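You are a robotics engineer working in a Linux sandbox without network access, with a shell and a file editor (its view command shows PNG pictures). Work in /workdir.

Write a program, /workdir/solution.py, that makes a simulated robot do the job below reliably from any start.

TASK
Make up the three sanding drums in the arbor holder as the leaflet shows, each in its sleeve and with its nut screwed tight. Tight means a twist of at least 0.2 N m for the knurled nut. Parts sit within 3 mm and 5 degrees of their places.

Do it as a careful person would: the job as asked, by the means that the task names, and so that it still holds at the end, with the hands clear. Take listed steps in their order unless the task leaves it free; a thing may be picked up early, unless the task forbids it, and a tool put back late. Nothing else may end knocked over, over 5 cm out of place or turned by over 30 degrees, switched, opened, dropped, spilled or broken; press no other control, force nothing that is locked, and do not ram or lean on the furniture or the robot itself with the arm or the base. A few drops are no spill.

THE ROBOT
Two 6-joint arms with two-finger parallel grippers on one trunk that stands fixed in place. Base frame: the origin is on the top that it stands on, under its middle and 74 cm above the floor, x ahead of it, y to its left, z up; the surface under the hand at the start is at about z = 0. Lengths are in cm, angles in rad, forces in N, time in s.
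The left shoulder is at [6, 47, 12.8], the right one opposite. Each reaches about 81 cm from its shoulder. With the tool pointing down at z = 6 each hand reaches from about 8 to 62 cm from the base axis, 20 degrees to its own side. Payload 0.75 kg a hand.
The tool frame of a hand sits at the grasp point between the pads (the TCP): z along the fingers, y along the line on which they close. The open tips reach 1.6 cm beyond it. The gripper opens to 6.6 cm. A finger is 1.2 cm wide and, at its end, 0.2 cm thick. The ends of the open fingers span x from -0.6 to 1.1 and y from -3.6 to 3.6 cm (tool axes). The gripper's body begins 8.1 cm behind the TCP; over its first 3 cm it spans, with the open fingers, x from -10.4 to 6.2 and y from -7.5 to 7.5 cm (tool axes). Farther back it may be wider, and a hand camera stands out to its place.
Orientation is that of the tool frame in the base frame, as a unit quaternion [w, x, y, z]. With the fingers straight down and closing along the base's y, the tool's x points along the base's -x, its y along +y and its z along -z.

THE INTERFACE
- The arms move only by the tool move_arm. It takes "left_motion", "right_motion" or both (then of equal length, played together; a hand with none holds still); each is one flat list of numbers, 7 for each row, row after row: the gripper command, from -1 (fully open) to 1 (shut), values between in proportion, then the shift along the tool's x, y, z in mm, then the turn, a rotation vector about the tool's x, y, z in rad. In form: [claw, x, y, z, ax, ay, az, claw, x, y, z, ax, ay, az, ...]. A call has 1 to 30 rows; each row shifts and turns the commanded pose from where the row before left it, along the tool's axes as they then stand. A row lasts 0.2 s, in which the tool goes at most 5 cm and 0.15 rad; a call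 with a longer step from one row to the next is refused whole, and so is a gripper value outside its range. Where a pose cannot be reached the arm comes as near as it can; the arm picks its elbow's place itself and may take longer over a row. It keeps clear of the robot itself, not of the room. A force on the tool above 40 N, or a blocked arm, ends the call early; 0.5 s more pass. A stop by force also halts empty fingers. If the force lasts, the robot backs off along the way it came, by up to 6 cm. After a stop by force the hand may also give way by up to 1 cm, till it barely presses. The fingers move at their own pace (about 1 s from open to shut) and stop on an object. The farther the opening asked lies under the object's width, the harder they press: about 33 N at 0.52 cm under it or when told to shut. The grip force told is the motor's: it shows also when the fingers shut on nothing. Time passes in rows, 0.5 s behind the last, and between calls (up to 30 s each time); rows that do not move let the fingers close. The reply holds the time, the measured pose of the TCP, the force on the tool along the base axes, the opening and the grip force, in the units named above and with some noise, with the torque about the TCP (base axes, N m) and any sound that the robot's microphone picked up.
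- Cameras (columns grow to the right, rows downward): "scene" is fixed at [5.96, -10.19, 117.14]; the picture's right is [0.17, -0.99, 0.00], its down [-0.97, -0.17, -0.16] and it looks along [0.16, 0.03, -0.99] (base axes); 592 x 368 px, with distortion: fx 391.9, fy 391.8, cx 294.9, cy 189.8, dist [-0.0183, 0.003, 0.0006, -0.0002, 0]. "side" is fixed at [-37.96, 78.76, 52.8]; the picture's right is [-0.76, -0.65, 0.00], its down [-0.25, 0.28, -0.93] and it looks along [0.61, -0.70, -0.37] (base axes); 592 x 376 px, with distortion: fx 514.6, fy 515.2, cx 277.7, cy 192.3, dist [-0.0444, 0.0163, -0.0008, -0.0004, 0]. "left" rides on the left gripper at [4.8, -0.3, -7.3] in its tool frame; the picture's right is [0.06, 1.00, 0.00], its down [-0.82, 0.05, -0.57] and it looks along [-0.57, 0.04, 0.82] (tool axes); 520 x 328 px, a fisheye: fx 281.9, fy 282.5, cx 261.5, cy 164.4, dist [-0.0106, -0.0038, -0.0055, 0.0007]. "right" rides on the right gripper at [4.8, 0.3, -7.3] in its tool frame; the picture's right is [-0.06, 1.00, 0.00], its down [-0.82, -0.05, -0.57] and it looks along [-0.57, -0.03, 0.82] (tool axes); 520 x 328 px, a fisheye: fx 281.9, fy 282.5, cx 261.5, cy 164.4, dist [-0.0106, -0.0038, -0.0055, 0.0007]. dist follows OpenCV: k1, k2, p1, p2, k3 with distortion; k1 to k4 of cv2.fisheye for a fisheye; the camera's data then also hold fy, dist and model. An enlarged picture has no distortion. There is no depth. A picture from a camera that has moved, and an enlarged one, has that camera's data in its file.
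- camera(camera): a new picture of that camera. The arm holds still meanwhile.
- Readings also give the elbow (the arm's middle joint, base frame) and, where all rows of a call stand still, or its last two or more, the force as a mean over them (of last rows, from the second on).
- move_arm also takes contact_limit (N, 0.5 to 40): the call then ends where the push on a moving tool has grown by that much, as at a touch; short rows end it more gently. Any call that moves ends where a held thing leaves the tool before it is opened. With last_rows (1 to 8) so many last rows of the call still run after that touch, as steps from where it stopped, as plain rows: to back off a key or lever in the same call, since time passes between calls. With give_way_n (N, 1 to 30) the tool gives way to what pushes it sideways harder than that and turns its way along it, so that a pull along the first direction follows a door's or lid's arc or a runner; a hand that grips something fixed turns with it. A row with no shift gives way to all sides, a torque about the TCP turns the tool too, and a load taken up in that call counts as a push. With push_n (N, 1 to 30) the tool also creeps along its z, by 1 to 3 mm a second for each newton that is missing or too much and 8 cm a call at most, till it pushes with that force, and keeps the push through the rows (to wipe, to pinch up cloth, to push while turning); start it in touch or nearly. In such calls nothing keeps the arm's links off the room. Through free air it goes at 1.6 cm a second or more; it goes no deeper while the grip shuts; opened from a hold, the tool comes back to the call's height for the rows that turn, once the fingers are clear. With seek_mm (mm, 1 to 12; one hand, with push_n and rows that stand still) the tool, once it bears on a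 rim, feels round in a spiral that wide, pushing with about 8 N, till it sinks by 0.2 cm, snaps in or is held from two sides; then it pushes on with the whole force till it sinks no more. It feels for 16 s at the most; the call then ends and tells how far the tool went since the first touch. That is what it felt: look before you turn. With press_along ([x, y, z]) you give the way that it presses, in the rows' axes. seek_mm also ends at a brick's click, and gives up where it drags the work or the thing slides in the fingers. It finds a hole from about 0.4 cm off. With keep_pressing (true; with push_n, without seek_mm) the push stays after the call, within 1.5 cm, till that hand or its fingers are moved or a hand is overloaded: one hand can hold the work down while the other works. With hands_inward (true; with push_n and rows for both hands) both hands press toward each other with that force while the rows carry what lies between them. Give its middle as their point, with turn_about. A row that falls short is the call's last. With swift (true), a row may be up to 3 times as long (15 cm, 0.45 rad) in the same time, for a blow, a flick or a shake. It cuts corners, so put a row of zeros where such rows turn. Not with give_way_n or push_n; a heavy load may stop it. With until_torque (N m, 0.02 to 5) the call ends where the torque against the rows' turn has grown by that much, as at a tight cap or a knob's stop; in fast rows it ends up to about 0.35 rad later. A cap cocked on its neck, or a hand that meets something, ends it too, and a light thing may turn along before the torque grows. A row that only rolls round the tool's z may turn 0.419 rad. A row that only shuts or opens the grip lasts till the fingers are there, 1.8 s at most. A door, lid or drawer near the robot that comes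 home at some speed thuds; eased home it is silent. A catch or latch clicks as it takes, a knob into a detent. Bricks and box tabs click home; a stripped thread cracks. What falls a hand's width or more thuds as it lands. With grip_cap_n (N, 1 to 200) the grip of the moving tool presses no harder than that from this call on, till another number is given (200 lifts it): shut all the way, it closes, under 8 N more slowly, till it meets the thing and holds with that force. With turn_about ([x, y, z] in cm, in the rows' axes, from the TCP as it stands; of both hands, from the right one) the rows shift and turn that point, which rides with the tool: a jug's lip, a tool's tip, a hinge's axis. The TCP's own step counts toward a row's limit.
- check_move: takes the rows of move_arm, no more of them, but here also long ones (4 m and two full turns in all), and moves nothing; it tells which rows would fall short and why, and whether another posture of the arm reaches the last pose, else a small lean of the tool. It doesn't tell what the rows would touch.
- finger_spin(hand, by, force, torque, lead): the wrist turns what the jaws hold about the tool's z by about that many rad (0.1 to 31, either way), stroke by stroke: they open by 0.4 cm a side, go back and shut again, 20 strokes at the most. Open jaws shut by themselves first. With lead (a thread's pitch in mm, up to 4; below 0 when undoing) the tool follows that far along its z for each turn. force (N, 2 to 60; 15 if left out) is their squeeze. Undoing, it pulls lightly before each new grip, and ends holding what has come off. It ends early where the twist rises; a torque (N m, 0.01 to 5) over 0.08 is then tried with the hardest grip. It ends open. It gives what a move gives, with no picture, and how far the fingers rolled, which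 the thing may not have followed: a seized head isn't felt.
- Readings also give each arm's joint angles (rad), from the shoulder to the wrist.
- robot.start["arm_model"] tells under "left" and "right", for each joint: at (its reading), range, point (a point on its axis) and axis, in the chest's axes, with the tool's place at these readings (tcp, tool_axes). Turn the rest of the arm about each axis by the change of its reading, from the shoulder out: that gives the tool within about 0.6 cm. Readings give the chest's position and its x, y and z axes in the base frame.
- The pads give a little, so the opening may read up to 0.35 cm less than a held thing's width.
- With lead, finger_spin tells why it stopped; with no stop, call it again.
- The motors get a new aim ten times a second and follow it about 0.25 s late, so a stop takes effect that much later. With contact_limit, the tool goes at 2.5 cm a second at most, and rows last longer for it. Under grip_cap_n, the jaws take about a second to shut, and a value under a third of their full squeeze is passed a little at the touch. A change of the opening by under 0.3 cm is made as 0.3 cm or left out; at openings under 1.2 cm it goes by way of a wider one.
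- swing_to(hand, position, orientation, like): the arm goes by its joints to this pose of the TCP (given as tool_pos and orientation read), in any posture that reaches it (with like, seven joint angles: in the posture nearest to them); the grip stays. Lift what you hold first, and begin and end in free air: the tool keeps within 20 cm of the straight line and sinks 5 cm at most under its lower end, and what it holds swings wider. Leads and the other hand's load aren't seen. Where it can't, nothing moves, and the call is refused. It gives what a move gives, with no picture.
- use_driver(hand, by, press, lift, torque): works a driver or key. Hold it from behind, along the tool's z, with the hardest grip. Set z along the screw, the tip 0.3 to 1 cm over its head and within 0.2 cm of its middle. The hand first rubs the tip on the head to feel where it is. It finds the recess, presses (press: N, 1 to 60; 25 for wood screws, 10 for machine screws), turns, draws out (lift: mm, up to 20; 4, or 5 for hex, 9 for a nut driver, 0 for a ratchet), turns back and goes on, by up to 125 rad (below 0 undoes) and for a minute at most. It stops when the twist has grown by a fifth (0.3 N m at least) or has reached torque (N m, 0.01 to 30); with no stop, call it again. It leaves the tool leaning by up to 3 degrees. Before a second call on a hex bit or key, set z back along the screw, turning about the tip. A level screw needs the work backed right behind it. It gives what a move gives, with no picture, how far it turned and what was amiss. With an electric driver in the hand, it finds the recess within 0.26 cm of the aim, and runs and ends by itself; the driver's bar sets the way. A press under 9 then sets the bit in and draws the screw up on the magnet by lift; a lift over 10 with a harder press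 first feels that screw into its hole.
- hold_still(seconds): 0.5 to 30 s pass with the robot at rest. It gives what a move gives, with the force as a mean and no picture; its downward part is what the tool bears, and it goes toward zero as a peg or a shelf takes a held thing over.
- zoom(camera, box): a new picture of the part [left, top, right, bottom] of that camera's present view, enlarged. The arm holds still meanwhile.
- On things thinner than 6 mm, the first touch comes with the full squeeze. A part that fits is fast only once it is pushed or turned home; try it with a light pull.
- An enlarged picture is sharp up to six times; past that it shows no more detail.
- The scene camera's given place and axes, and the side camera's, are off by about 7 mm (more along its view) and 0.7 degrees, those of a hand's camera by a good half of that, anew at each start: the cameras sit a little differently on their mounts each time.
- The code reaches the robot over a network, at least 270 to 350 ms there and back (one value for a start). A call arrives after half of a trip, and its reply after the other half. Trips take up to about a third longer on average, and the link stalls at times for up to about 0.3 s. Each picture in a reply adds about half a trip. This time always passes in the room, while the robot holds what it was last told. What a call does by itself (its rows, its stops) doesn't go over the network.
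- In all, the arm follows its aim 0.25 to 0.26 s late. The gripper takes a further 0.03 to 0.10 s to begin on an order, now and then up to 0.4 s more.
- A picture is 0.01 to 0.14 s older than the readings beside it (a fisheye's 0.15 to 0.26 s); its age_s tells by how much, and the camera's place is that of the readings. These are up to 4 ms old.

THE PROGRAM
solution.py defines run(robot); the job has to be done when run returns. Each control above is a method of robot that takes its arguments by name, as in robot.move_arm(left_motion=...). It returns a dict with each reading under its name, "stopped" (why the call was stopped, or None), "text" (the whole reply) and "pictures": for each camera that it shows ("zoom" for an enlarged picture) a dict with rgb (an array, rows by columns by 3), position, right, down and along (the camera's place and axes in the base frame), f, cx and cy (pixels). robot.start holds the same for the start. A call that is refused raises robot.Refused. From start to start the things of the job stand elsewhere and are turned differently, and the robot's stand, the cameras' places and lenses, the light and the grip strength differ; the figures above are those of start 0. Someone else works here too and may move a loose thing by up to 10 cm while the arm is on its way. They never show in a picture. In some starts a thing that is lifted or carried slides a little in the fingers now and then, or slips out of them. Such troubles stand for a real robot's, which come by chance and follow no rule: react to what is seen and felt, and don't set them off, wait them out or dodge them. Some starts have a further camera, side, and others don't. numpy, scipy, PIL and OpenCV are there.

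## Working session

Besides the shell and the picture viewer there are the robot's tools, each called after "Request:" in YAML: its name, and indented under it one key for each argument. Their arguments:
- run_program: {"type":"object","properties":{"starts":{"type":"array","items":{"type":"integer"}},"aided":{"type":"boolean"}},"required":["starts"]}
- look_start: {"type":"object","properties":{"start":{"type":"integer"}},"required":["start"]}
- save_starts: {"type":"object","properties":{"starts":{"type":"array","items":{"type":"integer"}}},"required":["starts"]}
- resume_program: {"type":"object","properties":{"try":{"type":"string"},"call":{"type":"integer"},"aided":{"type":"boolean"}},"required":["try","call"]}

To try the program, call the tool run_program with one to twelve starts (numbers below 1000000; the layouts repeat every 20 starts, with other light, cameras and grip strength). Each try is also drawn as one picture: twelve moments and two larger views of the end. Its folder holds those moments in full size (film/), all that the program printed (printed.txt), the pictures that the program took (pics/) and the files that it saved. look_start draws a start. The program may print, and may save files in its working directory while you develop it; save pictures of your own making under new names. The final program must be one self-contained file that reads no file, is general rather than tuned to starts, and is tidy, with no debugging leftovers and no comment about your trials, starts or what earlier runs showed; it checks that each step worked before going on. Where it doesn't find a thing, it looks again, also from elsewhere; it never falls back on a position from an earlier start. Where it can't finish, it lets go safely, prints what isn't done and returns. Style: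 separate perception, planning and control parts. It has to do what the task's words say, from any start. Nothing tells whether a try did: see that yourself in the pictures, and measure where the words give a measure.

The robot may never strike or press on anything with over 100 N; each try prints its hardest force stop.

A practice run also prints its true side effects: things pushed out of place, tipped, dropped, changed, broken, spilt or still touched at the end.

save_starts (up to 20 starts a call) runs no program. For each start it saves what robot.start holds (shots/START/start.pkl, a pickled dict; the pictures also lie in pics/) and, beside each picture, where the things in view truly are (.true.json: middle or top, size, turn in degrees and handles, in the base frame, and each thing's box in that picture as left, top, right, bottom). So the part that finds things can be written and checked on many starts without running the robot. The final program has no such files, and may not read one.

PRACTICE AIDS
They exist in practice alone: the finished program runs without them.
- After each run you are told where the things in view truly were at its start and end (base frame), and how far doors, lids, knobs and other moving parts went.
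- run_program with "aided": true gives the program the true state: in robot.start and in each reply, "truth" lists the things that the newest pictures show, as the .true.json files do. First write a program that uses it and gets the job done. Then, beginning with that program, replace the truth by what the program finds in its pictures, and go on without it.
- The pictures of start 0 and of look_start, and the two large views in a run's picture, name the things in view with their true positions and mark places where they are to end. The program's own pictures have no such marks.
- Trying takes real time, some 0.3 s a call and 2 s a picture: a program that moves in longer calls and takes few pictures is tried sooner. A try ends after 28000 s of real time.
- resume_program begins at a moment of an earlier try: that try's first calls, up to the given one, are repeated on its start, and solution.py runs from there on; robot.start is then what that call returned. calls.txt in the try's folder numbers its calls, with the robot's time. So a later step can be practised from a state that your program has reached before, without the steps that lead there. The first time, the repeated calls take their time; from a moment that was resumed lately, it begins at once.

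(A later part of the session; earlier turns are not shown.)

View /tmp/a.png

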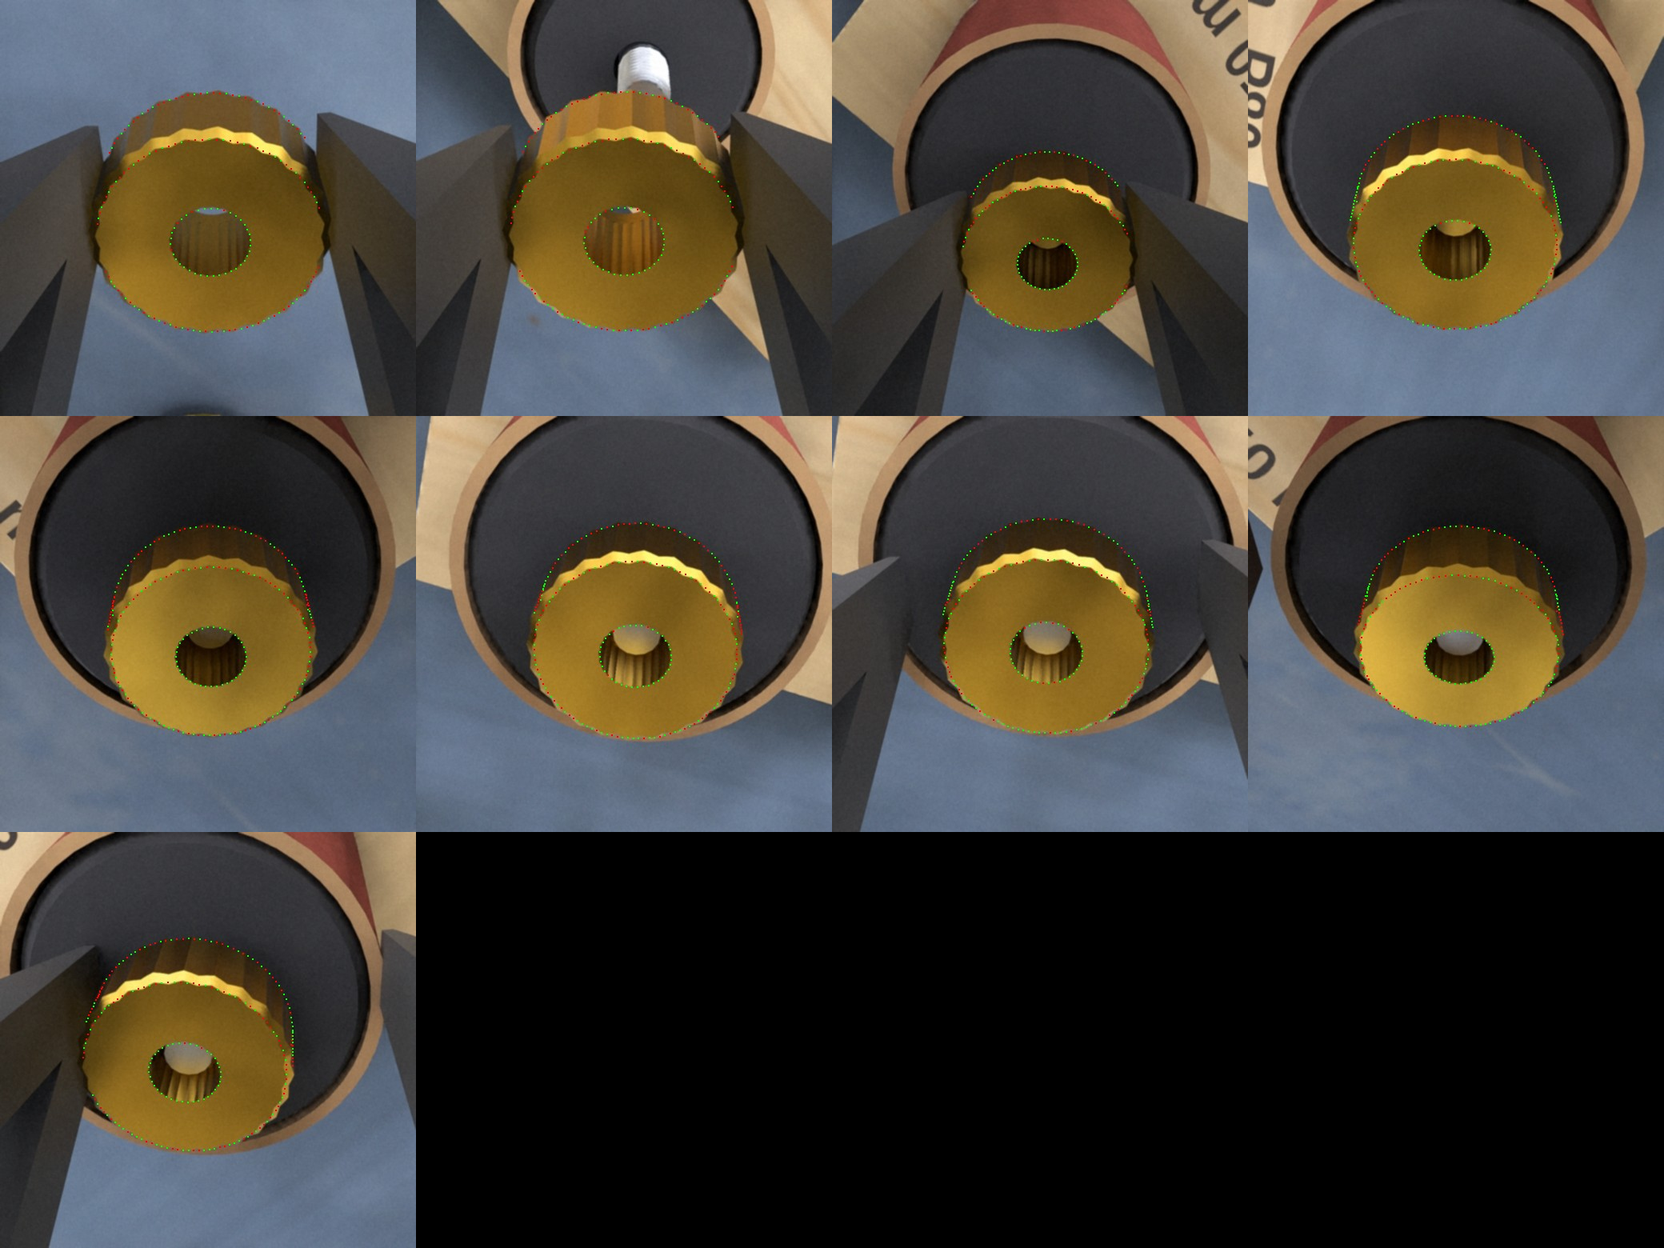

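```bash
cd /workdir && ls -la . src dev && wc -l src/*.py && cat src/a_base.py src/b_shapes.py
```

```text
.:
total 112
drwxr-xr-x  8 agent agent  4096 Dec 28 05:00 .
drwxr-xr-x 22 root  root   4096 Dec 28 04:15 ..
-rw-r--r--  1 agent agent   795 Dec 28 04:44 build.py
drwxr-xr-x  2 agent agent  4096 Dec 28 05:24 dev
-rw-r--r--  1 agent agent   556 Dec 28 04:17 mont.py
-rwxr-xr-x  1 agent agent   155 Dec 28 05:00 o.sh
drwxr-xr-x  2 agent agent  4096 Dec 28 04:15 pics
drwxr-xr-x 28 agent agent  4096 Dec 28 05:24 runs
drwxr-xr-x 22 agent agent  4096 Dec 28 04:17 shots
-rw-r--r--  1 agent agent 69427 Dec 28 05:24 solution.py
drwxr-xr-x  2 agent agent  4096 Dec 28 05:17 src
drwxr-xr-x  3 agent agent  4096 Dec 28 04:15 start0

dev:
total 144
drwxr-xr-x 2 agent agent 4096 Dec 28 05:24 .
drwxr-xr-x 8 agent agent 4096 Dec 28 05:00 ..
-rw-r--r-- 1 agent agent 1092 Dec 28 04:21 ba1.py
-rw-r--r-- 1 agent agent 1462 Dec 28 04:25 cal1.py
-rw-r--r-- 1 agent agent 2136 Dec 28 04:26 cal2.py
-rw-r--r-- 1 agent agent 1866 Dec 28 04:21 cam.py
-rw-r--r-- 1 agent agent  867 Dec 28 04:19 e1.py
-rw-r--r-- 1 agent agent 1293 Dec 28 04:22 e2.py
-rw-r--r-- 1 agent agent 2333 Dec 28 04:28 e3.py
-rw-r--r-- 1 agent agent 3128 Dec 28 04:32 e4.py
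-rw-r--r-- 1 agent agent 3507 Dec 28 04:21 fit.py
-rw-r--r-- 1 agent agent 2698 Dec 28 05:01 harness.py
-rw-r--r-- 1 agent agent 1481 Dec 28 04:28 kin.py
-rw-r--r-- 1 agent agent 2046 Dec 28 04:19 lib.py
-rw-r--r-- 1 agent agent 2105 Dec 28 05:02 load.py
-rw-r--r-- 1 agent agent 1417 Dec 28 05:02 replay.py
-rw-r--r-- 1 agent agent  340 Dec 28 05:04 spy.py
-rw-r--r-- 1 agent agent 1587 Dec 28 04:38 t1.py
-rw-r--r-- 1 agent agent 1322 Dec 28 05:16 t10.py
-rw-r--r-- 1 agent agent 1348 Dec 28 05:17 t11.py
-rw-r--r-- 1 agent agent  986 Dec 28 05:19 t12.py
-rw-r--r-- 1 agent agent 1551 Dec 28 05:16 t2.py
-rw-r--r-- 1 agent agent 1738 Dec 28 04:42 t3.py
-rw-r--r-- 1 agent agent  524 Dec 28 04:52 t4.py
-rw-r--r-- 1 agent agent 1201 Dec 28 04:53 t5.py
-rw-r--r-- 1 agent agent 2020 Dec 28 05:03 t6.py
-rw-r--r-- 1 agent agent  426 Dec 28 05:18 t7.py
-rw-r--r-- 1 agent agent  334 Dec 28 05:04 t8.py
-rw-r--r-- 1 agent agent  823 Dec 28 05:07 t9.py
-rw-r--r-- 1 agent agent  854 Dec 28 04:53 truth.py
-rw-r--r-- 1 agent agent 2500 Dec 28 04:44 x1.py
-rw-r--r-- 1 agent agent 1180 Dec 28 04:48 x2.py
-rw-r--r-- 1 agent agent  861 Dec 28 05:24 x3.py
-rw-r--r-- 1 agent agent  702 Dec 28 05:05 x4.py
-rw-r--r-- 1 agent agent  869 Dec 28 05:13 x5.py
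-rw-r--r-- 1 agent agent 1313 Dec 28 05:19 x6.py

src:
total 76
drwxr-xr-x 2 agent agent  4096 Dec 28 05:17 .
drwxr-xr-x 8 agent agent  4096 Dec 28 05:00 ..
-rw-r--r-- 1 agent agent  3626 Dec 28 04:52 a_base.py
-rw-r--r-- 1 agent agent 12185 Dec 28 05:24 b_shapes.py
-rw-r--r-- 1 agent agent 12065 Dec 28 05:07 c_vision.py
-rw-r--r-- 1 agent agent  7056 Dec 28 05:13 d_arm.py
-rw-r--r-- 1 agent agent 11771 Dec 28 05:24 f_plan.py
-rw-r--r-- 1 agent agent 10197 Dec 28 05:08 g_hand.py
-rw-r--r-- 1 agent agent  7758 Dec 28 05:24 h_job.py
  126 src/a_base.py
  276 src/b_shapes.py
  244 src/c_vision.py
  143 src/d_arm.py
  247 src/f_plan.py
  210 src/g_hand.py
  165 src/h_job.py
 1411 total
"""Makes up three sanding drums in the arbor holder: arbors, drums, sleeves, nuts.

Lengths are in cm and angles in rad.  The world frame is the base frame as the scene camera
sees it; each arm is calibrated against the holder, which is screwed to the table.
"""
import itertools
import math
from dataclasses import dataclass, field

import cv2
import numpy as np
from scipy.optimize import least_squares
from scipy.spatial import ConvexHull
from scipy.spatial.transform import Rotation

# ======================================================================================
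# Geometry
# ======================================================================================

UP = np.array([0.0, 0.0, 1.0])
SIDES = ('left', 'right')


def rot_x(angle):
    c, s = math.cos(angle), math.sin(angle)
    return np.array([[1, 0, 0], [0, c, -s], [0, s, c]])


def rot_y(angle):
    c, s = math.cos(angle), math.sin(angle)
    return np.array([[c, 0, s], [0, 1, 0], [-s, 0, c]])


def rot_z(angle):
    c, s = math.cos(angle), math.sin(angle)
    return np.array([[c, -s, 0], [s, c, 0], [0, 0, 1]])


def from_rotvec(vector):
    return cv2.Rodrigues(np.array(vector, float))[0]


def to_rotvec(matrix):
    return Rotation.from_matrix(matrix).as_rotvec()


def unit(vectors):
    return vectors / (np.linalg.norm(vectors, axis=-1, keepdims=True) + 1e-12)


def wrap(angle, period=2 * math.pi):
    return (angle + period / 2) % period - period / 2


def span(half_width, step):
    """Evenly spaced values from -half_width to half_width, zero among them."""
    count = int(round(half_width / step))
    return np.arange(-count, count + 1) * step


def turn_between(start, end):
    """The shortest rotation that takes one unit vector to another."""
    axis = np.cross(start, end)
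    return from_rotvec(unit(axis) * math.atan2(np.linalg.norm(axis), start @ end))


class Pose:
    """A rigid transform: position p and axes R."""

    def __init__(self, p=(0, 0, 0), R=None):
        self.p = np.array(p, float)
        self.R = np.eye(3) if R is None else R

    def __matmul__(self, other):
        return Pose(self.p + self.R @ other.p, self.R @ other.R)

    def inverse(self):
        return Pose(-self.p @ self.R, self.R.T)

    def outer(self, points):
        """Points of this frame, given in the parent frame."""
        return np.asarray(points, float) @ self.R.T + self.p

    def inner(self, points):
        """Points of the parent frame, given in this frame."""
        return (np.asarray(points, float) - self.p) @ self.R

    def shifted(self, shift):
        return Pose(self.p + shift, self.R)

    def raised(self, height):
        return self.shifted(UP * height)

    def nudged(self, step):
        """Moved by a shift and a rotation vector, both along its own axes."""
        return self @ Pose(step[:3], from_rotvec(step[3:]))

    def step_to(self, other):
        """The nudge that leads to another pose."""
        return np.r_[self.inner(other.p), to_rotvec(self.R.T @ other.R)]

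    def towards(self, other, share):
        return self.nudged(self.step_to(other) * share)

    @property
    def yaw(self):
        return math.atan2(-self.R[0, 1], self.R[1, 1])

    @property
    def tilt(self):
        return math.acos(min(1.0, max(-1.0, self.R[2, 2])))


class Trouble(Exception):
    """A step did not work out."""


def flat_pose(x, y, z=0.0, yaw=0.0):
    return Pose((x, y, z), rot_z(yaw))


def hand_down(yaw, pitch=0.0):
    """Tool axes with the fingers down; a pitch leans the fingers away from the camera's side."""
    return rot_z(yaw) @ np.diag([-1.0, 1.0, -1.0]) @ rot_y(-pitch)


# ======================================================================================
# Shapes of the things
# ======================================================================================

ANY_EDGE, WOOD_EDGE, HOLE_EDGE, DARK_EDGE = range(4)


@dataclass
class Outline:
    """Sample points on the edges of a shape, with the way along and out of each edge."""
    points: np.ndarray
    along: np.ndarray
    outward: np.ndarray
    cue: np.ndarray
    group: np.ndarray

    def __getitem__(self, keep):
        return Outline(self.points[keep], self.along[keep], self.outward[keep], self.cue[keep],
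                       self.group[keep])


def join(outlines):
    """One outline from several; each keeps a group number of its own."""
    return Outline(*(np.concatenate([getattr(o, name) for o in outlines])
                     for name in ('points', 'along', 'outward', 'cue')),
                   np.concatenate([np.full(len(o.cue), k) for k, o in enumerate(outlines)]))


def line_edge(start, end, outward, spacing, cue=ANY_EDGE, trim=0.0):
    start, end = np.array(start, float), np.array(end, float)
    count = max(2, int(np.linalg.norm(end - start) / spacing))
    share = trim + (1 - 2 * trim) * (np.arange(count) + 0.5) / count
    return Outline(start + share[:, None] * (end - start), np.tile(unit(end - start), (count, 1)),
                   np.tile(np.array(outward, float), (count, 1)), np.full(count, cue),
                   np.zeros(count, int))


def ring_edge(radius, height, spacing, cue=ANY_EDGE):
    count = max(16, int(2 * math.pi * radius / spacing))
    angle = np.arange(count) * 2 * math.pi / count
    out = np.c_[np.cos(angle), np.sin(angle), np.zeros(count)]
    return Outline(out * radius + UP * height, np.cross(UP, out), out, np.full(count, cue),
                   np.zeros(count, int))


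def hexagon(apothem, height, turn=0.0):
    """Corners of a hexagon; unturned, a corner lies on the x axis."""
    angle = turn + np.arange(7) * math.pi / 3
    radius = apothem / math.cos(math.pi / 6)
    return np.c_[radius * np.cos(angle), radius * np.sin(angle), np.full(7, height)]


class Block:
    """A wooden block, perhaps with hexagonal holes in its top."""

    def __init__(self, low, high, holes=(), apothem=0.0):
        self.low, self.high = np.array(low, float), np.array(high, float)
        self.holes, self.apothem = holes, apothem
        self.spacing = 0.25

    def outline(self, eye):
        edges = []
        for axis, sides in itertools.product(range(3), itertools.product((0, 1), repeat=2)):
            start, outward, facing = self.low.copy(), np.zeros(3), []
            for other, side in zip([k for k in range(3) if k != axis], sides):
                start[other] = (self.low, self.high)[side][other]
                outward[other] = 2 * side - 1
                facing.append((eye[other] - start[other]) * outward[other] > 0)
            if facing[0] != facing[1]:
                end = start.copy()
                end[axis] = self.high[axis]
                edges.append(line_edge(start, end, outward, self.spacing, WOOD_EDGE))
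        for y in self.holes:
            corners = hexagon(self.apothem, 0.0)
            for a, b in zip(corners[:-1], corners[1:]):
                centre = np.array([0, y, self.high[2]])
                edges.append(line_edge(centre + a, centre + b, a + b, 0.2, HOLE_EDGE, 0.15))
        return join(edges)

    def hides(self, eye, points, margin):
        corners = np.array(list(itertools.product(*zip(self.low, self.high))))
        return Hull(corners).hides(eye, points, -margin)

    def distance(self, points):
        beyond = np.maximum(self.low - points, points - self.high)
        return np.linalg.norm(np.maximum(beyond, 0), axis=-1) + np.minimum(beyond.max(-1), 0)


class Turned:
    """A solid of revolution about z, with its foot at z = 0.

    profile: (height, radius) from the foot up; bore: the radius of a hole through it;
    rings: the (height, radius) of edges that show; walls: (from, to, radius) of outlines that show.
    """

    def __init__(self, profile, bore, rings, walls, spacing):
        self.heights, self.radii = np.array(profile, float).T
        self.bore, self.rings, self.walls, self.spacing = bore, rings, walls, spacing
        self.height, self.radius = self.heights[-1], self.radii.max()

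    def outline(self, eye):
        edges = [ring_edge(radius, height, self.spacing) for height, radius in self.rings]
        edges += self.straight_edges(eye)
        outline = join(edges)
        return outline[~self.hides(eye, outline.points)]

    def straight_edges(self, eye):
        edges, bearing, away = [], math.atan2(eye[1], eye[0]), math.hypot(eye[0], eye[1])
        for (low, high, radius), side in itertools.product(self.walls, (-1, 1)):
            if away > radius * 1.05:
                out = rot_z(bearing + side * math.acos(radius / away))[:, 0]
                edges.append(line_edge(out * radius + UP * low, out * radius + UP * high, out,
                                       self.spacing))
        return edges

    def hides(self, eye, points, margin=-0.02):
        """Which of the points lie behind the solid, seen from the eye."""
        way = unit(eye - points)
        middle = np.maximum(np.sum((UP * self.height / 2 - points) * way, axis=1), 0)
        extent = math.hypot(self.height / 2, self.radius) + 0.3
        first = np.maximum(middle - extent, 0.05)[:, None]
        travel = first + np.linspace(0, 1, 90) ** 1.5 * ((middle + extent)[:, None] - first)
        probes = points[:, None] + travel[..., None] * way[:, None]
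        z, r = probes[..., 2], np.hypot(probes[..., 0], probes[..., 1])
        return np.any((z > -margin) & (z < self.height + margin) & (r > self.bore - margin)
                      & (r < np.interp(z, self.heights, self.radii) + margin), axis=1)

    def distance(self, points):
        radial = np.hypot(points[..., 0], points[..., 1]) - self.radius
        axial = np.maximum(-points[..., 2], points[..., 2] - self.height)
        return (np.hypot(np.maximum(radial, 0), np.maximum(axial, 0))
                + np.minimum(np.maximum(radial, axial), 0))


class Squashed:
    """A soft turned part, pressed oval along its y to this share of its width."""

    def __init__(self, shape, share):
        self.shape, self.height = shape, shape.height
        self.scale = np.array([1.0, share, 1.0])

    def outline(self, eye):
        outline = self.shape.outline(eye / self.scale)
        outline.points *= self.scale
        outline.along *= self.scale
        return outline


class Shank:
    """The hexagonal foot of an arbor, which alone shows how the arbor is turned."""

    @staticmethod
    def outline(eye):
        corners, edges = hexagon(SHANK_APOTHEM, SHANK_BEVEL), []
        normals = unit((corners[:-1] + corners[1:]) * (1, 1, 0))
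        facing = normals @ eye > SHANK_APOTHEM
        for k, corner in enumerate(corners[:-1]):
            if facing[k] or facing[k - 1]:
                edges.append(line_edge(corner, corner + UP * (SHANK - SHANK_BEVEL), corner * (1, 1, 0), 0.06))
            if facing[k]:
                edges.append(line_edge(corner, corners[k + 1], normals[k], 0.025, trim=0.1))
        outline = join(edges)
        return outline[~ARBOR.hides(eye, outline.points, 0.03)]


class Hull:
    """The convex hull of some points."""

    def __init__(self, points):
        faces = ConvexHull(points).equations
        self.normals, self.offsets = faces[:, :3], faces[:, 3]

    def hides(self, eye, points, margin):
        start = points @ self.normals.T + self.offsets - margin
        change = (eye - points) @ self.normals.T
        crossing = -start / np.where(np.abs(change) < 1e-9, 1e-9, change)
        entry = np.where(change < 0, crossing, 0).max(axis=1)
        return np.maximum(entry, 0) < np.where(change >= 0, crossing, 1).min(axis=1)


SIZES = ('small', 'medium', 'large')
HOLDER_TOP = 3.16
HOLES = dict(zip(SIZES, (9.5, 0.0, -9.5)))
HOLDER = Block((-5.1, -14, 0.06), (3.9, 14, HOLDER_TOP), tuple(HOLES.values()), 0.522)
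RACK = Block((-1.8, -8, 0), (1.8, 8, 2.8))
RACK_SLOTS = (5.5, 0.0, -5.5)
LEAFLET = Block((0, -21, 0), (8, 21, 29.8))
LEAFLET_LEAN = 0.47
TABLE = Block((-200, -200, -10), (200, 200, 0))

SHANK, SHANK_APOTHEM, SHANK_BEVEL = 2.4, 0.5, 0.2
COLLAR_TOP, ARBOR_HEIGHT, SHAFT_RADIUS = 2.7, 9.2, 0.4
DRUM_HEIGHT, FLANGE, SLEEVE_HEIGHT, NUT_HEIGHT = 5.3, 0.2, 5.0, 1.4
DRUM_RADII = dict(zip(SIZES, (1.25, 1.9, 2.5)))


def drum_shape(radius):
    flange, shoulder, top, bore = radius + 0.245, DRUM_HEIGHT - 0.3, radius - 0.2, 0.44
    return Turned([(0, flange), (FLANGE, flange), (FLANGE, radius), (shoulder, radius), (DRUM_HEIGHT, top)], bore,
                  [(FLANGE, flange), (FLANGE, radius), (shoulder, radius), (DRUM_HEIGHT, top), (DRUM_HEIGHT, bore)],
                  [(FLANGE, shoulder, radius)], 0.1)


def sleeve_shape(radius):
    inner, outer = radius + 0.04, radius + 0.247
    return Turned([(0, outer), (SLEEVE_HEIGHT, outer)], inner,
                  [(0, outer), (SLEEVE_HEIGHT, outer), (SLEEVE_HEIGHT, inner)],
                  [(0, SLEEVE_HEIGHT, outer)], 0.12)


ARBOR = Turned([(0, 0.4), (SHANK_BEVEL, 0.48), (SHANK, 0.48), (SHANK, 1.1), (2.66, 1.1), (2.66, SHAFT_RADIUS),
                (8.92, SHAFT_RADIUS), (9.04, 0.31), (ARBOR_HEIGHT, 0.3)], -1.0,
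               [(2.67, 1.095), (COLLAR_TOP, SHAFT_RADIUS), (7.757, SHAFT_RADIUS), (ARBOR_HEIGHT, 0.3)],
               [(COLLAR_TOP, 8.9, SHAFT_RADIUS)], 0.05)
DRUMS = {size: drum_shape(radius) for size, radius in DRUM_RADII.items()}
SLEEVES = {size: sleeve_shape(radius) for size, radius in DRUM_RADII.items()}
NUT = Turned([(0, 0.95), (0.4, 0.95), (0.4, 1.3), (1.33, 1.3), (NUT_HEIGHT, 1.23)], 0.435,
             [(0, 0.95), (0.4, 1.31), (NUT_HEIGHT, 1.23), (NUT_HEIGHT, 0.435)], [(0.4, 1.3, 1.31)], 0.07)

# The gripper in its tool frame.  A finger, by sections: z, x from, x to, inner face, outer face.
FULL_GAP = 6.6
FINGER = np.array([(1.6, -0.2, 0.8, 0, 0.2), (0, -0.5, 1.1, 0.08, 0.9), (-1.5, -0.8, 1.5, 0.16, 1.6),
                   (-4, -1.6, 2.3, 0.35, 2.8), (-6.4, -2.6, 2.6, 0.8, 2.8), (-8.1, -2.6, 2.6, 0.8, 2.8)])
GRIPPER_BLOCKS = [((-2.6, -7.5, -11.5), (2.6, 7.5, -8.1)), ((-10.4, -2.8, -15.5), (-2.6, 2.8, -9)),
                  ((2.6, -1.6, -10.5), (6.2, 1.6, -7)), ((-3.5, -3.5, -23), (3.5, 3.5, -11.5))]


def finger_points(gap, side, sections=FINGER):
    return np.array([(x, side * (gap / 2 + y), z) for z, x0, x1, y0, y1 in sections
                     for x in (x0, x1) for y in (y0, y1)])


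def block_points(low, high, spacing=1.8):
    """Points all over the faces of a box."""
    ticks = [np.linspace(a, b, int((b - a) / spacing) + 2) for a, b in zip(low, high)]
    points = np.stack(np.meshgrid(*ticks), axis=-1).reshape(-1, 3)
    return points[np.any(np.isclose(points, low) | np.isclose(points, high), axis=1)]


@dataclass(eq=False)
class Part:
    """A loose part; the pose is that of the middle of its foot."""
    kind: str
    size: str
    shape: Turned
    pose: Pose
    fitted: bool = False

    def __str__(self):
        return f'{self.size} {self.kind}'.strip()


@dataclass
class Bench:
    """What is known to stand on the table."""
    holder: Pose
    fixtures: list = field(default_factory=list)
    parts: list = field(default_factory=list)

    def solids(self, without=()):
        return ([(HOLDER, self.holder)] + self.fixtures
                + [(part.shape, part.pose) for part in self.parts if part not in without])

    def loose(self, kind, size):
        return [part for part in self.parts
                if part.kind == kind and part.size in ('', size) and not part.fitted]

    def stack(self, size):
        return {part.kind: part for part in self.parts if part.fitted and part.size == size}

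    def seat(self, kind, size):
        """Where a part of the set of this size belongs."""
        if kind == 'arbor':
            return self.holder @ Pose((0, HOLES[size], HOLDER_TOP - SHANK))
        height = {'drum': 0.0, 'sleeve': FLANGE, 'nut': DRUM_HEIGHT}[kind]
        return self.stack(size)['arbor'].pose @ Pose(UP * (COLLAR_TOP + height))
```

```bash
cd /workdir && cat src/c_vision.py src/d_arm.py
```

```text
# ======================================================================================
# Perception: pictures and the fitting of shapes to them
# ======================================================================================

class Picture:
    """A picture with its lens; 'given' is the camera's pose as told, 'pose' the best known one."""

    def __init__(self, shot):
        self.colours = cv2.GaussianBlur(np.asarray(shot['rgb'], np.float32), (0, 0), 0.7)
        axes = np.array([shot['right'], shot['down'], shot['along']], float).T
        self.given = self.pose = Pose(shot['position'], Rotation.from_matrix(axes).as_matrix())
        self.focal = np.array([shot['f'], shot.get('fy', shot['f'])], float)
        self.centre = np.array([shot['cx'], shot['cy']], float)
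        self.size = np.array(self.colours.shape[1::-1])
        self.fisheye = shot.get('model') == 'fisheye'
        self.dist = shot.get('dist')
        self.screens, self.grains = [], {}

    def project(self, points):
        local = self.pose.inner(points)
        x, y, z = local[..., 0], local[..., 1], local[..., 2]
        if self.fisheye:
            radius = np.hypot(x, y) + 1e-9
            angle = np.minimum(np.arctan2(radius, z), 1.5)
            gain = angle * np.polyval([*self.dist[::-1], 1], angle ** 2) / radius
            x, y = x * gain, y * gain
        else:
            x, y = x / np.maximum(z, 1e-3), y / np.maximum(z, 1e-3)
            if self.dist is not None:
                k1, k2, p1, p2, k3 = self.dist
                r2 = np.minimum(x * x + y * y, 2.0)
                gain = 1 + r2 * (k1 + r2 * (k2 + r2 * k3))
                x, y = (x * gain + 2 * p1 * x * y + p2 * (r2 + 2 * x * x),
                        y * gain + 2 * p2 * x * y + p1 * (r2 + 2 * y * y))
        return np.stack([x, y], axis=-1) * self.focal + self.centre

    def scale_at(self, point):
        """Pixels per cm at a point."""
        return self.focal[0] / np.linalg.norm(point - self.pose.p, axis=-1)

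    def holds(self, pixels, margin=0):
        return np.all((pixels >= margin) & (pixels <= self.size - 1 - margin), axis=-1)

    def sees(self, points):
        """Which points are in the picture and not behind a known thing."""
        seen = self.holds(self.project(points), 3)
        for shape, pose in self.screens:
            seen &= ~shape.hides(pose.inner(self.pose.p), pose.inner(points), 0.12)
        return seen

    def grain(self, sigma, faint):
        """The direction of the edges at each pixel, as a vector at twice their normal's angle.

        It is about 1 long on any edge that is stronger than 'faint', and blurred by sigma pixels.
        """
        if (sigma, faint) not in self.grains:
            shades = np.log(self.colours + 25)
            dx, dy = (cv2.Sobel(shades, cv2.CV_32F, *order) for order in ((1, 0), (0, 1)))
            tensor = np.dstack([(dx * dx - dy * dy).sum(-1), (2 * dx * dy).sum(-1)])
            size = np.linalg.norm(tensor, axis=-1, keepdims=True)
            self.grains[sigma, faint] = cv2.GaussianBlur(tensor / (size + faint), (0, 0), sigma)
        return self.grains[sigma, faint]

    def box_round(self, points, margin):
        """The part of the picture that holds the points, for an enlargement."""
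        pixels = self.project(points)
        low = np.clip(pixels.min(0) - margin, 0, self.size - 21)
        high = np.clip(pixels.max(0) + margin, low + 20, self.size)
        return [float(v) for v in (*low, *high)]


def sample(image, pixels):
    """The image's values at a two-dimensional array of pixel places."""
    chunks = [cv2.remap(image, np.ascontiguousarray(pixels[k:k + 30000], np.float32), None,
                        cv2.INTER_LINEAR, borderMode=cv2.BORDER_REPLICATE)
              for k in range(0, len(pixels), 30000)]
    return np.concatenate(chunks)


def warmth(colours):
    """Above zero for wood and brass, below zero for the table."""
    return (colours[..., 0] - colours[..., 2]) / (colours[..., 0] + colours[..., 2] + 10)


def edge_normals(picture, pose, outline):
    """Where the outline's points show, and the outward normals of its edges there."""
    pixels = picture.project(pose.outer(outline.points))
    along = picture.project(pose.outer(outline.points + outline.along * 0.01)) - pixels
    normals = unit(np.c_[-along[:, 1], along[:, 0]])
    out = picture.project(pose.outer(outline.points + outline.outward * 0.01)) - pixels
    return pixels, normals * np.where(np.sum(normals * out, axis=1) < 0, -1, 1)[:, None]


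def match_edges(picture, pose, outline, reach):
    """Finds, within reach (pixels) of each outline point, the edge that answers to its cue."""
    pixels, normals = edge_normals(picture, pose, outline)
    offsets = span(reach + 4, 0.5)
    places = pixels[:, None] + offsets[:, None] * normals[:, None]
    along = np.c_[-normals[:, 1], normals[:, 0]][:, None]
    profile = sum(sample(picture.colours, places + k * along) for k in (-1, 0, 1)) / 3
    inside, outside = profile[:, :-12], profile[:, 12:]
    step = profile[:, 8:-4] - profile[:, 4:-8]
    offsets, places = offsets[6:-6], places[:, 6:-6]
    cue = outline.cue[:, None]
    brighter = step.mean(-1)
    strength = np.select([cue == ANY_EDGE, cue == WOOD_EDGE],
                         [np.linalg.norm(step, axis=-1) / math.sqrt(3), -brighter], brighter)
    fitting = np.select(
        [cue == WOOD_EDGE, cue == HOLE_EDGE, cue == DARK_EDGE],
        [(warmth(inside) - warmth(outside) > 0.24) & (warmth(outside) < -0.04),
         inside.mean(-1) < 0.6 * outside.mean(-1), inside.mean(-1) < 0.8 * outside.mean(-1)], True)
    before, here, after = strength[:, :-2], strength[:, 1:-1], strength[:, 2:]
    level = (inside.mean(-1) + outside.mean(-1))[:, 1:-1] / 2
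    peak = ((here >= before) & (here > after) & (here > 2.0 + 0.025 * level) & fitting[:, 1:-1]
            & picture.holds(places[:, 1:-1], 3))
    merit = np.where(peak, np.sqrt(np.abs(here)) / (1 + (offsets[1:-1] / reach) ** 2), 0)
    rows, best = np.arange(len(pixels)), merit.argmax(axis=1)
    a, b, c = before[rows, best], here[rows, best], after[rows, best]
    offset = offsets[1:-1][best] + 0.25 * np.clip((a - c) / (a - 2 * b + c - 1e-6), -1, 1)
    return pixels + normals * offset[:, None], normals, peak[rows, best]


@dataclass
class Fit:
    """A fitted pose, what the pictures alone tell about it, and how well they bear it out."""
    pose: Pose
    information: np.ndarray
    gradient: np.ndarray
    expected: int
    found: int

    @property
    def support(self):
        return self.found / max(self.expected, 1)


def visible_outline(picture, shape, pose):
    outline = shape.outline(pose.inner(picture.pose.p))
    return outline[picture.sees(pose.outer(outline.points))]


def fit_shape(pictures, shape, start, spread, reaches, prior=None):
    """Fits a shape's pose to the edges in the pictures.

    spread: how far the pose may be from the prior (six sigmas along the shape's axes, or a
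    covariance); reaches: how far (cm) edges are looked for, round by round.
    """
    spread = np.asarray(spread, float)
    stiffness = np.linalg.inv(spread if spread.ndim == 2 else np.diag(spread ** 2))
    prior, pose = prior or start, start
    fit = Fit(pose, np.zeros((6, 6)), np.zeros(6), 0, 0)
    for reach in reaches:
        matches, expected = [], 0
        for picture in pictures:
            outline = visible_outline(picture, shape, pose)
            if len(outline.cue):
                scale = np.median(picture.scale_at(pose.outer(outline.points)))
                width = max(2.0, reach * scale)
                edges, normals, found = match_edges(picture, pose, outline, width)
                matches.append((picture, outline.points[found], edges[found], normals[found], width))
                expected += len(found)
        if sum(len(m[1]) for m in matches) < 8:
            return Fit(pose, np.zeros((6, 6)), np.zeros(6), expected, 0)
        widths = np.concatenate([np.full(len(m[1]), m[4]) for m in matches])

        def misses(at):
            return np.concatenate([np.sum((pic.project(at.outer(points)) - edges) * normals, axis=1)
                                   for pic, points, edges, normals, _ in matches])

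        for _ in range(4):
            miss = misses(pose)
            slope = np.stack([misses(pose.nudged(k * 1e-4)) - miss for k in np.eye(6)], 1) * 1e4
            weight = 1 / (1 + (miss / (0.25 * widths)) ** 2) / (0.35 * widths) ** 2
            information, gradient = slope.T @ (slope * weight[:, None]), slope.T @ (miss * weight)
            step = np.linalg.solve(information + stiffness, stiffness @ pose.step_to(prior) - gradient)
            pose = pose.nudged(step)
        close = np.abs(miss + slope @ step) < np.maximum(1.0, 0.4 * widths)
        fit = Fit(pose, information, gradient + information @ step, expected, int(close.sum()))
    return fit


def edge_scores(picture, shape, pose, steps, blur, faint=0.15):
    """How well the shape's edges lie on the picture's, for each nudge of the pose."""
    outline = visible_outline(picture, shape, pose)
    if len(outline.cue) < 10:
        return np.zeros(len(steps))
    outline = outline[::max(1, len(outline.cue) // 150)]
    _, normals = edge_normals(picture, pose, outline)
    sigma = max(0.6, blur * np.median(picture.scale_at(pose.outer(outline.points))))
    tensor = picture.grain(round(sigma, 1), faint)
    doubled = np.c_[normals[:, 0] ** 2 - normals[:, 1] ** 2, 2 * normals[:, 0] * normals[:, 1]]
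    pixels = picture.project(pose.outer(nudge_points(outline.points, steps)))
    return np.mean(np.sum(sample(tensor, pixels) * doubled, axis=-1) * picture.holds(pixels), axis=1)


def nudge_points(points, steps):
    """The points as they lie after each of the nudges."""
    turns = Rotation.from_rotvec(steps[:, 3:]).as_matrix()
    return np.einsum('kij,nj->kni', turns, points) + steps[:, None, :3]


def nudge_grid(x=(0,), y=(0,), z=(0,), about_x=(0,), about_y=(0,), about_z=(0,)):
    return np.stack(np.meshgrid(x, y, z, about_x, about_y, about_z), axis=-1).reshape(-1, 6).astype(float)


def best_fit(picture, shape, guess, steps, blur, spread, tries=3):
    """Searches the nudges of a guess for the shape, and fits it at the most promising ones."""
    scores, fits = edge_scores(picture, shape, guess, steps, blur), []
    ends = nudge_points(np.array([UP * 0, UP * shape.height]), steps)
    for _ in range(tries):
        best = int(scores.argmax())
        fits.append(fit_shape([picture], shape, guess.nudged(steps[best]), spread,
                              (2 * blur, blur, 0.05, 0.03), prior=guess))
        scores[np.linalg.norm(ends - ends[best], axis=-1).max(axis=1) < 2.5 * blur] = -1
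    return max(fits, key=lambda fit: fit.found)


def locate_standing(picture, shape, guess, reach, height_doubt=0.15, lean_doubt=0.004):
    """Fits a part that stands upright within reach of a guess."""
    step = max(0.06, reach / 20)
    steps = nudge_grid(x=span(reach, step), y=span(reach, step))
    return best_fit(picture, shape, guess, steps, step,
                    (reach, reach, height_doubt, lean_doubt, lean_doubt, 1e-4))


def locate_held(picture, shape, guess, pivot):
    """Fits a part between the fingers, which close along its y at the pivot's height."""
    swing = np.eye(6)
    swing[0, 4], swing[1, 3] = -pivot, pivot
    steps = nudge_grid(x=span(0.4, 0.1), z=span(0.8, 0.1), about_y=span(0.21, 0.03)) @ swing.T
    spread = swing @ np.diag(np.square((0.2, 0.04, 0.2, 0.008, 0.08, 1e-4))) @ swing.T
    return best_fit(picture, shape, guess, steps, 0.08, spread)


SHANK_TURNS = np.radians(np.arange(-30, 30, 1.5))


def shank_scores(picture, pose):
    """How well a held arbor's hexagon shows at each of the turns."""
    scores = []
    for turn in SHANK_TURNS:
        steps = nudge_grid(y=span(0.02, 0.01), z=span(0.12, 0.02)) @ np.kron(np.eye(2), rot_z(turn))
        scores.append(edge_scores(picture, Shank, pose.nudged((0, 0, 0, 0, 0, turn)), steps, 0.0, 0.02).max())
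    return np.array(scores)
# ======================================================================================
# Perception: where an arm and its camera truly are
# ======================================================================================

class Linkage:
    """The kinematics of one arm as its motors read it, with six joint angles."""

    MOVING = [0, 1, 3, 4, 5, 6]
    FLANGE = np.array([[0.0, 0, 1], [0, 1, 0], [-1, 0, 0]])

    def __init__(self, start, side):
        model = start['arm_model'][side]
        points, axes = np.array(model['point']), np.array(model['axis'])
        at = np.array(model['at'])[self.MOVING]
        mirror = np.sign(axes[0, 2])
        self.signs = np.array([mirror, 1, 1, mirror, 1, mirror])
        self.limits = np.sort(np.array(model['range'])[self.MOVING] * self.signs[:, None], axis=1)
        self.shoulder = points[1] + np.array(start['chest position'])
        self.upper_arm = (points[3] - points[1]) @ (rot_z(at[0] * mirror) @ rot_y(at[1]))
        self.forearm = np.linalg.norm(points[5] - points[3])
        self.hand = np.linalg.norm(np.array(model['tcp']) - points[5])
        self.upper_length = np.linalg.norm(self.upper_arm)
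        self.crank = math.atan2(self.upper_arm[0], self.upper_arm[2])

    def elbow(self, q):
        return self.shoulder + rot_z(q[0]) @ rot_y(q[1]) @ self.upper_arm

    def tool(self, q):
        forearm = rot_z(q[0]) @ rot_y(q[1] + q[2] - math.pi / 2)
        axes = forearm @ rot_x(q[3]) @ rot_y(q[4]) @ rot_x(q[5]) @ self.FLANGE
        return Pose(self.elbow(q) + forearm[:, 0] * self.forearm + axes[:, 2] * self.hand, axes)

    def joints(self, tool):
        """The elbow-up joint angles of a tool pose, or None out of reach."""
        wrist = tool.p - tool.R[:, 2] * self.hand - self.shoulder
        out, far, upper = math.hypot(wrist[0], wrist[1]), np.linalg.norm(wrist), self.upper_length
        if not 5 < far < upper + self.forearm:
            return None
        lean = (math.atan2(out, wrist[2])
                - math.acos((upper ** 2 + far ** 2 - self.forearm ** 2) / (2 * upper * far)))
        waist, lift = math.atan2(wrist[1], wrist[0]), lean - self.crank
        bend = math.atan2(out - upper * math.sin(lean), wrist[2] - upper * math.cos(lean)) - lift
        m = (rot_z(waist) @ rot_y(lift + bend - math.pi / 2)).T @ tool.R @ self.FLANGE.T
        return np.array([waist, lift, bend, math.atan2(m[1, 0], -m[2, 0]),
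                         math.acos(min(1.0, max(-1.0, m[0, 0]))), math.atan2(m[0, 1], m[0, 2])])

    def jacobian(self, q, point=(0, 0, 0)):
        """How a point that rides with the tool moves with each joint."""
        here = self.tool(q).outer(point)
        return np.array([self.tool(q + k * 1e-5).outer(point) - here for k in np.eye(6)]).T * 1e5

    def read(self, angles, position):
        """Joint angles from a reading, sharpened by the more finely read tool position."""
        q = np.array(angles)[self.MOVING] * self.signs
        slope = self.jacobian(q)
        return q + slope.T @ np.linalg.solve(slope @ slope.T + 150 * np.eye(3),
                                             np.array(position) - self.tool(q).p)


class Calibration:
    """The true poses of a tool and its camera, from the joint readings.

    The unknowns are the pose of the arm's foot, the joints' zero errors, the sag of the links
    and the seat of the camera.  They are fitted to all views of the holder so far.
    """

    FOOT, ZEROS, SEAT, SAG = slice(0, 6), slice(6, 12), slice(12, 18), slice(18, 21)
    SPREAD = np.r_[2.0, 2.0, 0.5, 0.005, 0.005, 0.03, 0.001, 0.02, 0.02, 0.06, 0.06, 0.06,
                   0.5, 0.5, 0.5, 0.008, 0.008, 0.008, 0.01, 0.01, 0.01]
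    SCATTER = np.diag(np.r_[[0.012] * 3, [0.0005] * 3] ** 2)

    def __init__(self, linkage, mount):
        self.linkage, self.mount = linkage, mount
        self.values = np.zeros(len(self.SPREAD))
        self.covariance = np.diag(self.SPREAD ** 2)
        self.views = []

    def joint_errors(self, q, values):
        upper, fore = math.sin(q[1] + self.linkage.crank), math.sin(q[1] + q[2])
        hand = math.sin(q[1] + q[2] + q[4])
        sag = values[self.SAG]
        return values[self.ZEROS] + [0, sag[0] * (upper - 0.5), sag[1] * (fore - 1), 0, sag[2] * hand, 0]

    def foot(self, values):
        shoulder = Pose(self.linkage.shoulder)
        return shoulder.nudged(values[self.FOOT]) @ shoulder.inverse()

    def tool(self, q, values=None):
        values = self.values if values is None else values
        return self.foot(values) @ self.linkage.tool(q + self.joint_errors(q, values))

    def seat(self, values=None):
        """The camera's pose in the tool frame."""
        return self.mount.nudged((self.values if values is None else values)[self.SEAT])

    def camera(self, q, values=None):
        return self.tool(q, values) @ self.seat(values)

    def joints(self, tool):
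        """The readings at which the tool truly has this pose, or None out of reach."""
        true = self.linkage.joints(self.foot(self.values).inverse() @ tool)
        if true is None:
            return None
        return true - self.joint_errors(true - self.values[self.ZEROS], self.values)

    def joints_of(self, picture):
        return self.linkage.joints(picture.given @ self.mount.inverse())

    def spread_of(self, q, thing):
        """The covariance of where a thing that stands at a known pose seems to be."""
        seen = self.camera(q).inverse() @ thing
        slope = np.array([thing.step_to(self.camera(q, self.values + k * 1e-5) @ seen)
                          for k in np.eye(len(self.values))]).T * 1e5
        return slope @ self.covariance @ slope.T

    def add_view(self, q, holder, fit):
        """Takes in a fit of the holder, made with the camera's pose as known so far."""
        information = fit.information + 0.01 * np.eye(6)
        seen = self.camera(q).inverse() @ fit.pose
        lever = self.lever(seen)
        covariance = np.linalg.inv(information) + lever @ self.SCATTER @ lever.T
        variances, directions = np.linalg.eigh(covariance)
        whiten = (directions / np.sqrt(np.maximum(variances, 1e-9))).T
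        self.views.append((q, seen, holder, whiten, np.linalg.solve(information, fit.gradient)))
        self.refit()

    @staticmethod
    def lever(seen):
        """How a nudge of the camera shows as a nudge of a thing that it sees."""
        return np.array([seen.step_to(Pose().nudged(k * 1e-5) @ seen) for k in np.eye(6)]).T * 1e5

    def misses(self, values):
        each = [whiten @ (seen.step_to(self.camera(q, values).inverse() @ holder) + offset)
                for q, seen, holder, whiten, offset in self.views]
        return np.concatenate([*each, values / self.SPREAD])

    def refit(self):
        result = least_squares(self.misses, self.values, x_scale=self.SPREAD, loss='soft_l1',
                               f_scale=3.0, max_nfev=5)
        self.values = result.x
        self.covariance = np.linalg.inv(result.jac.T @ result.jac + np.diag(0.1 / self.SPREAD ** 2))
```

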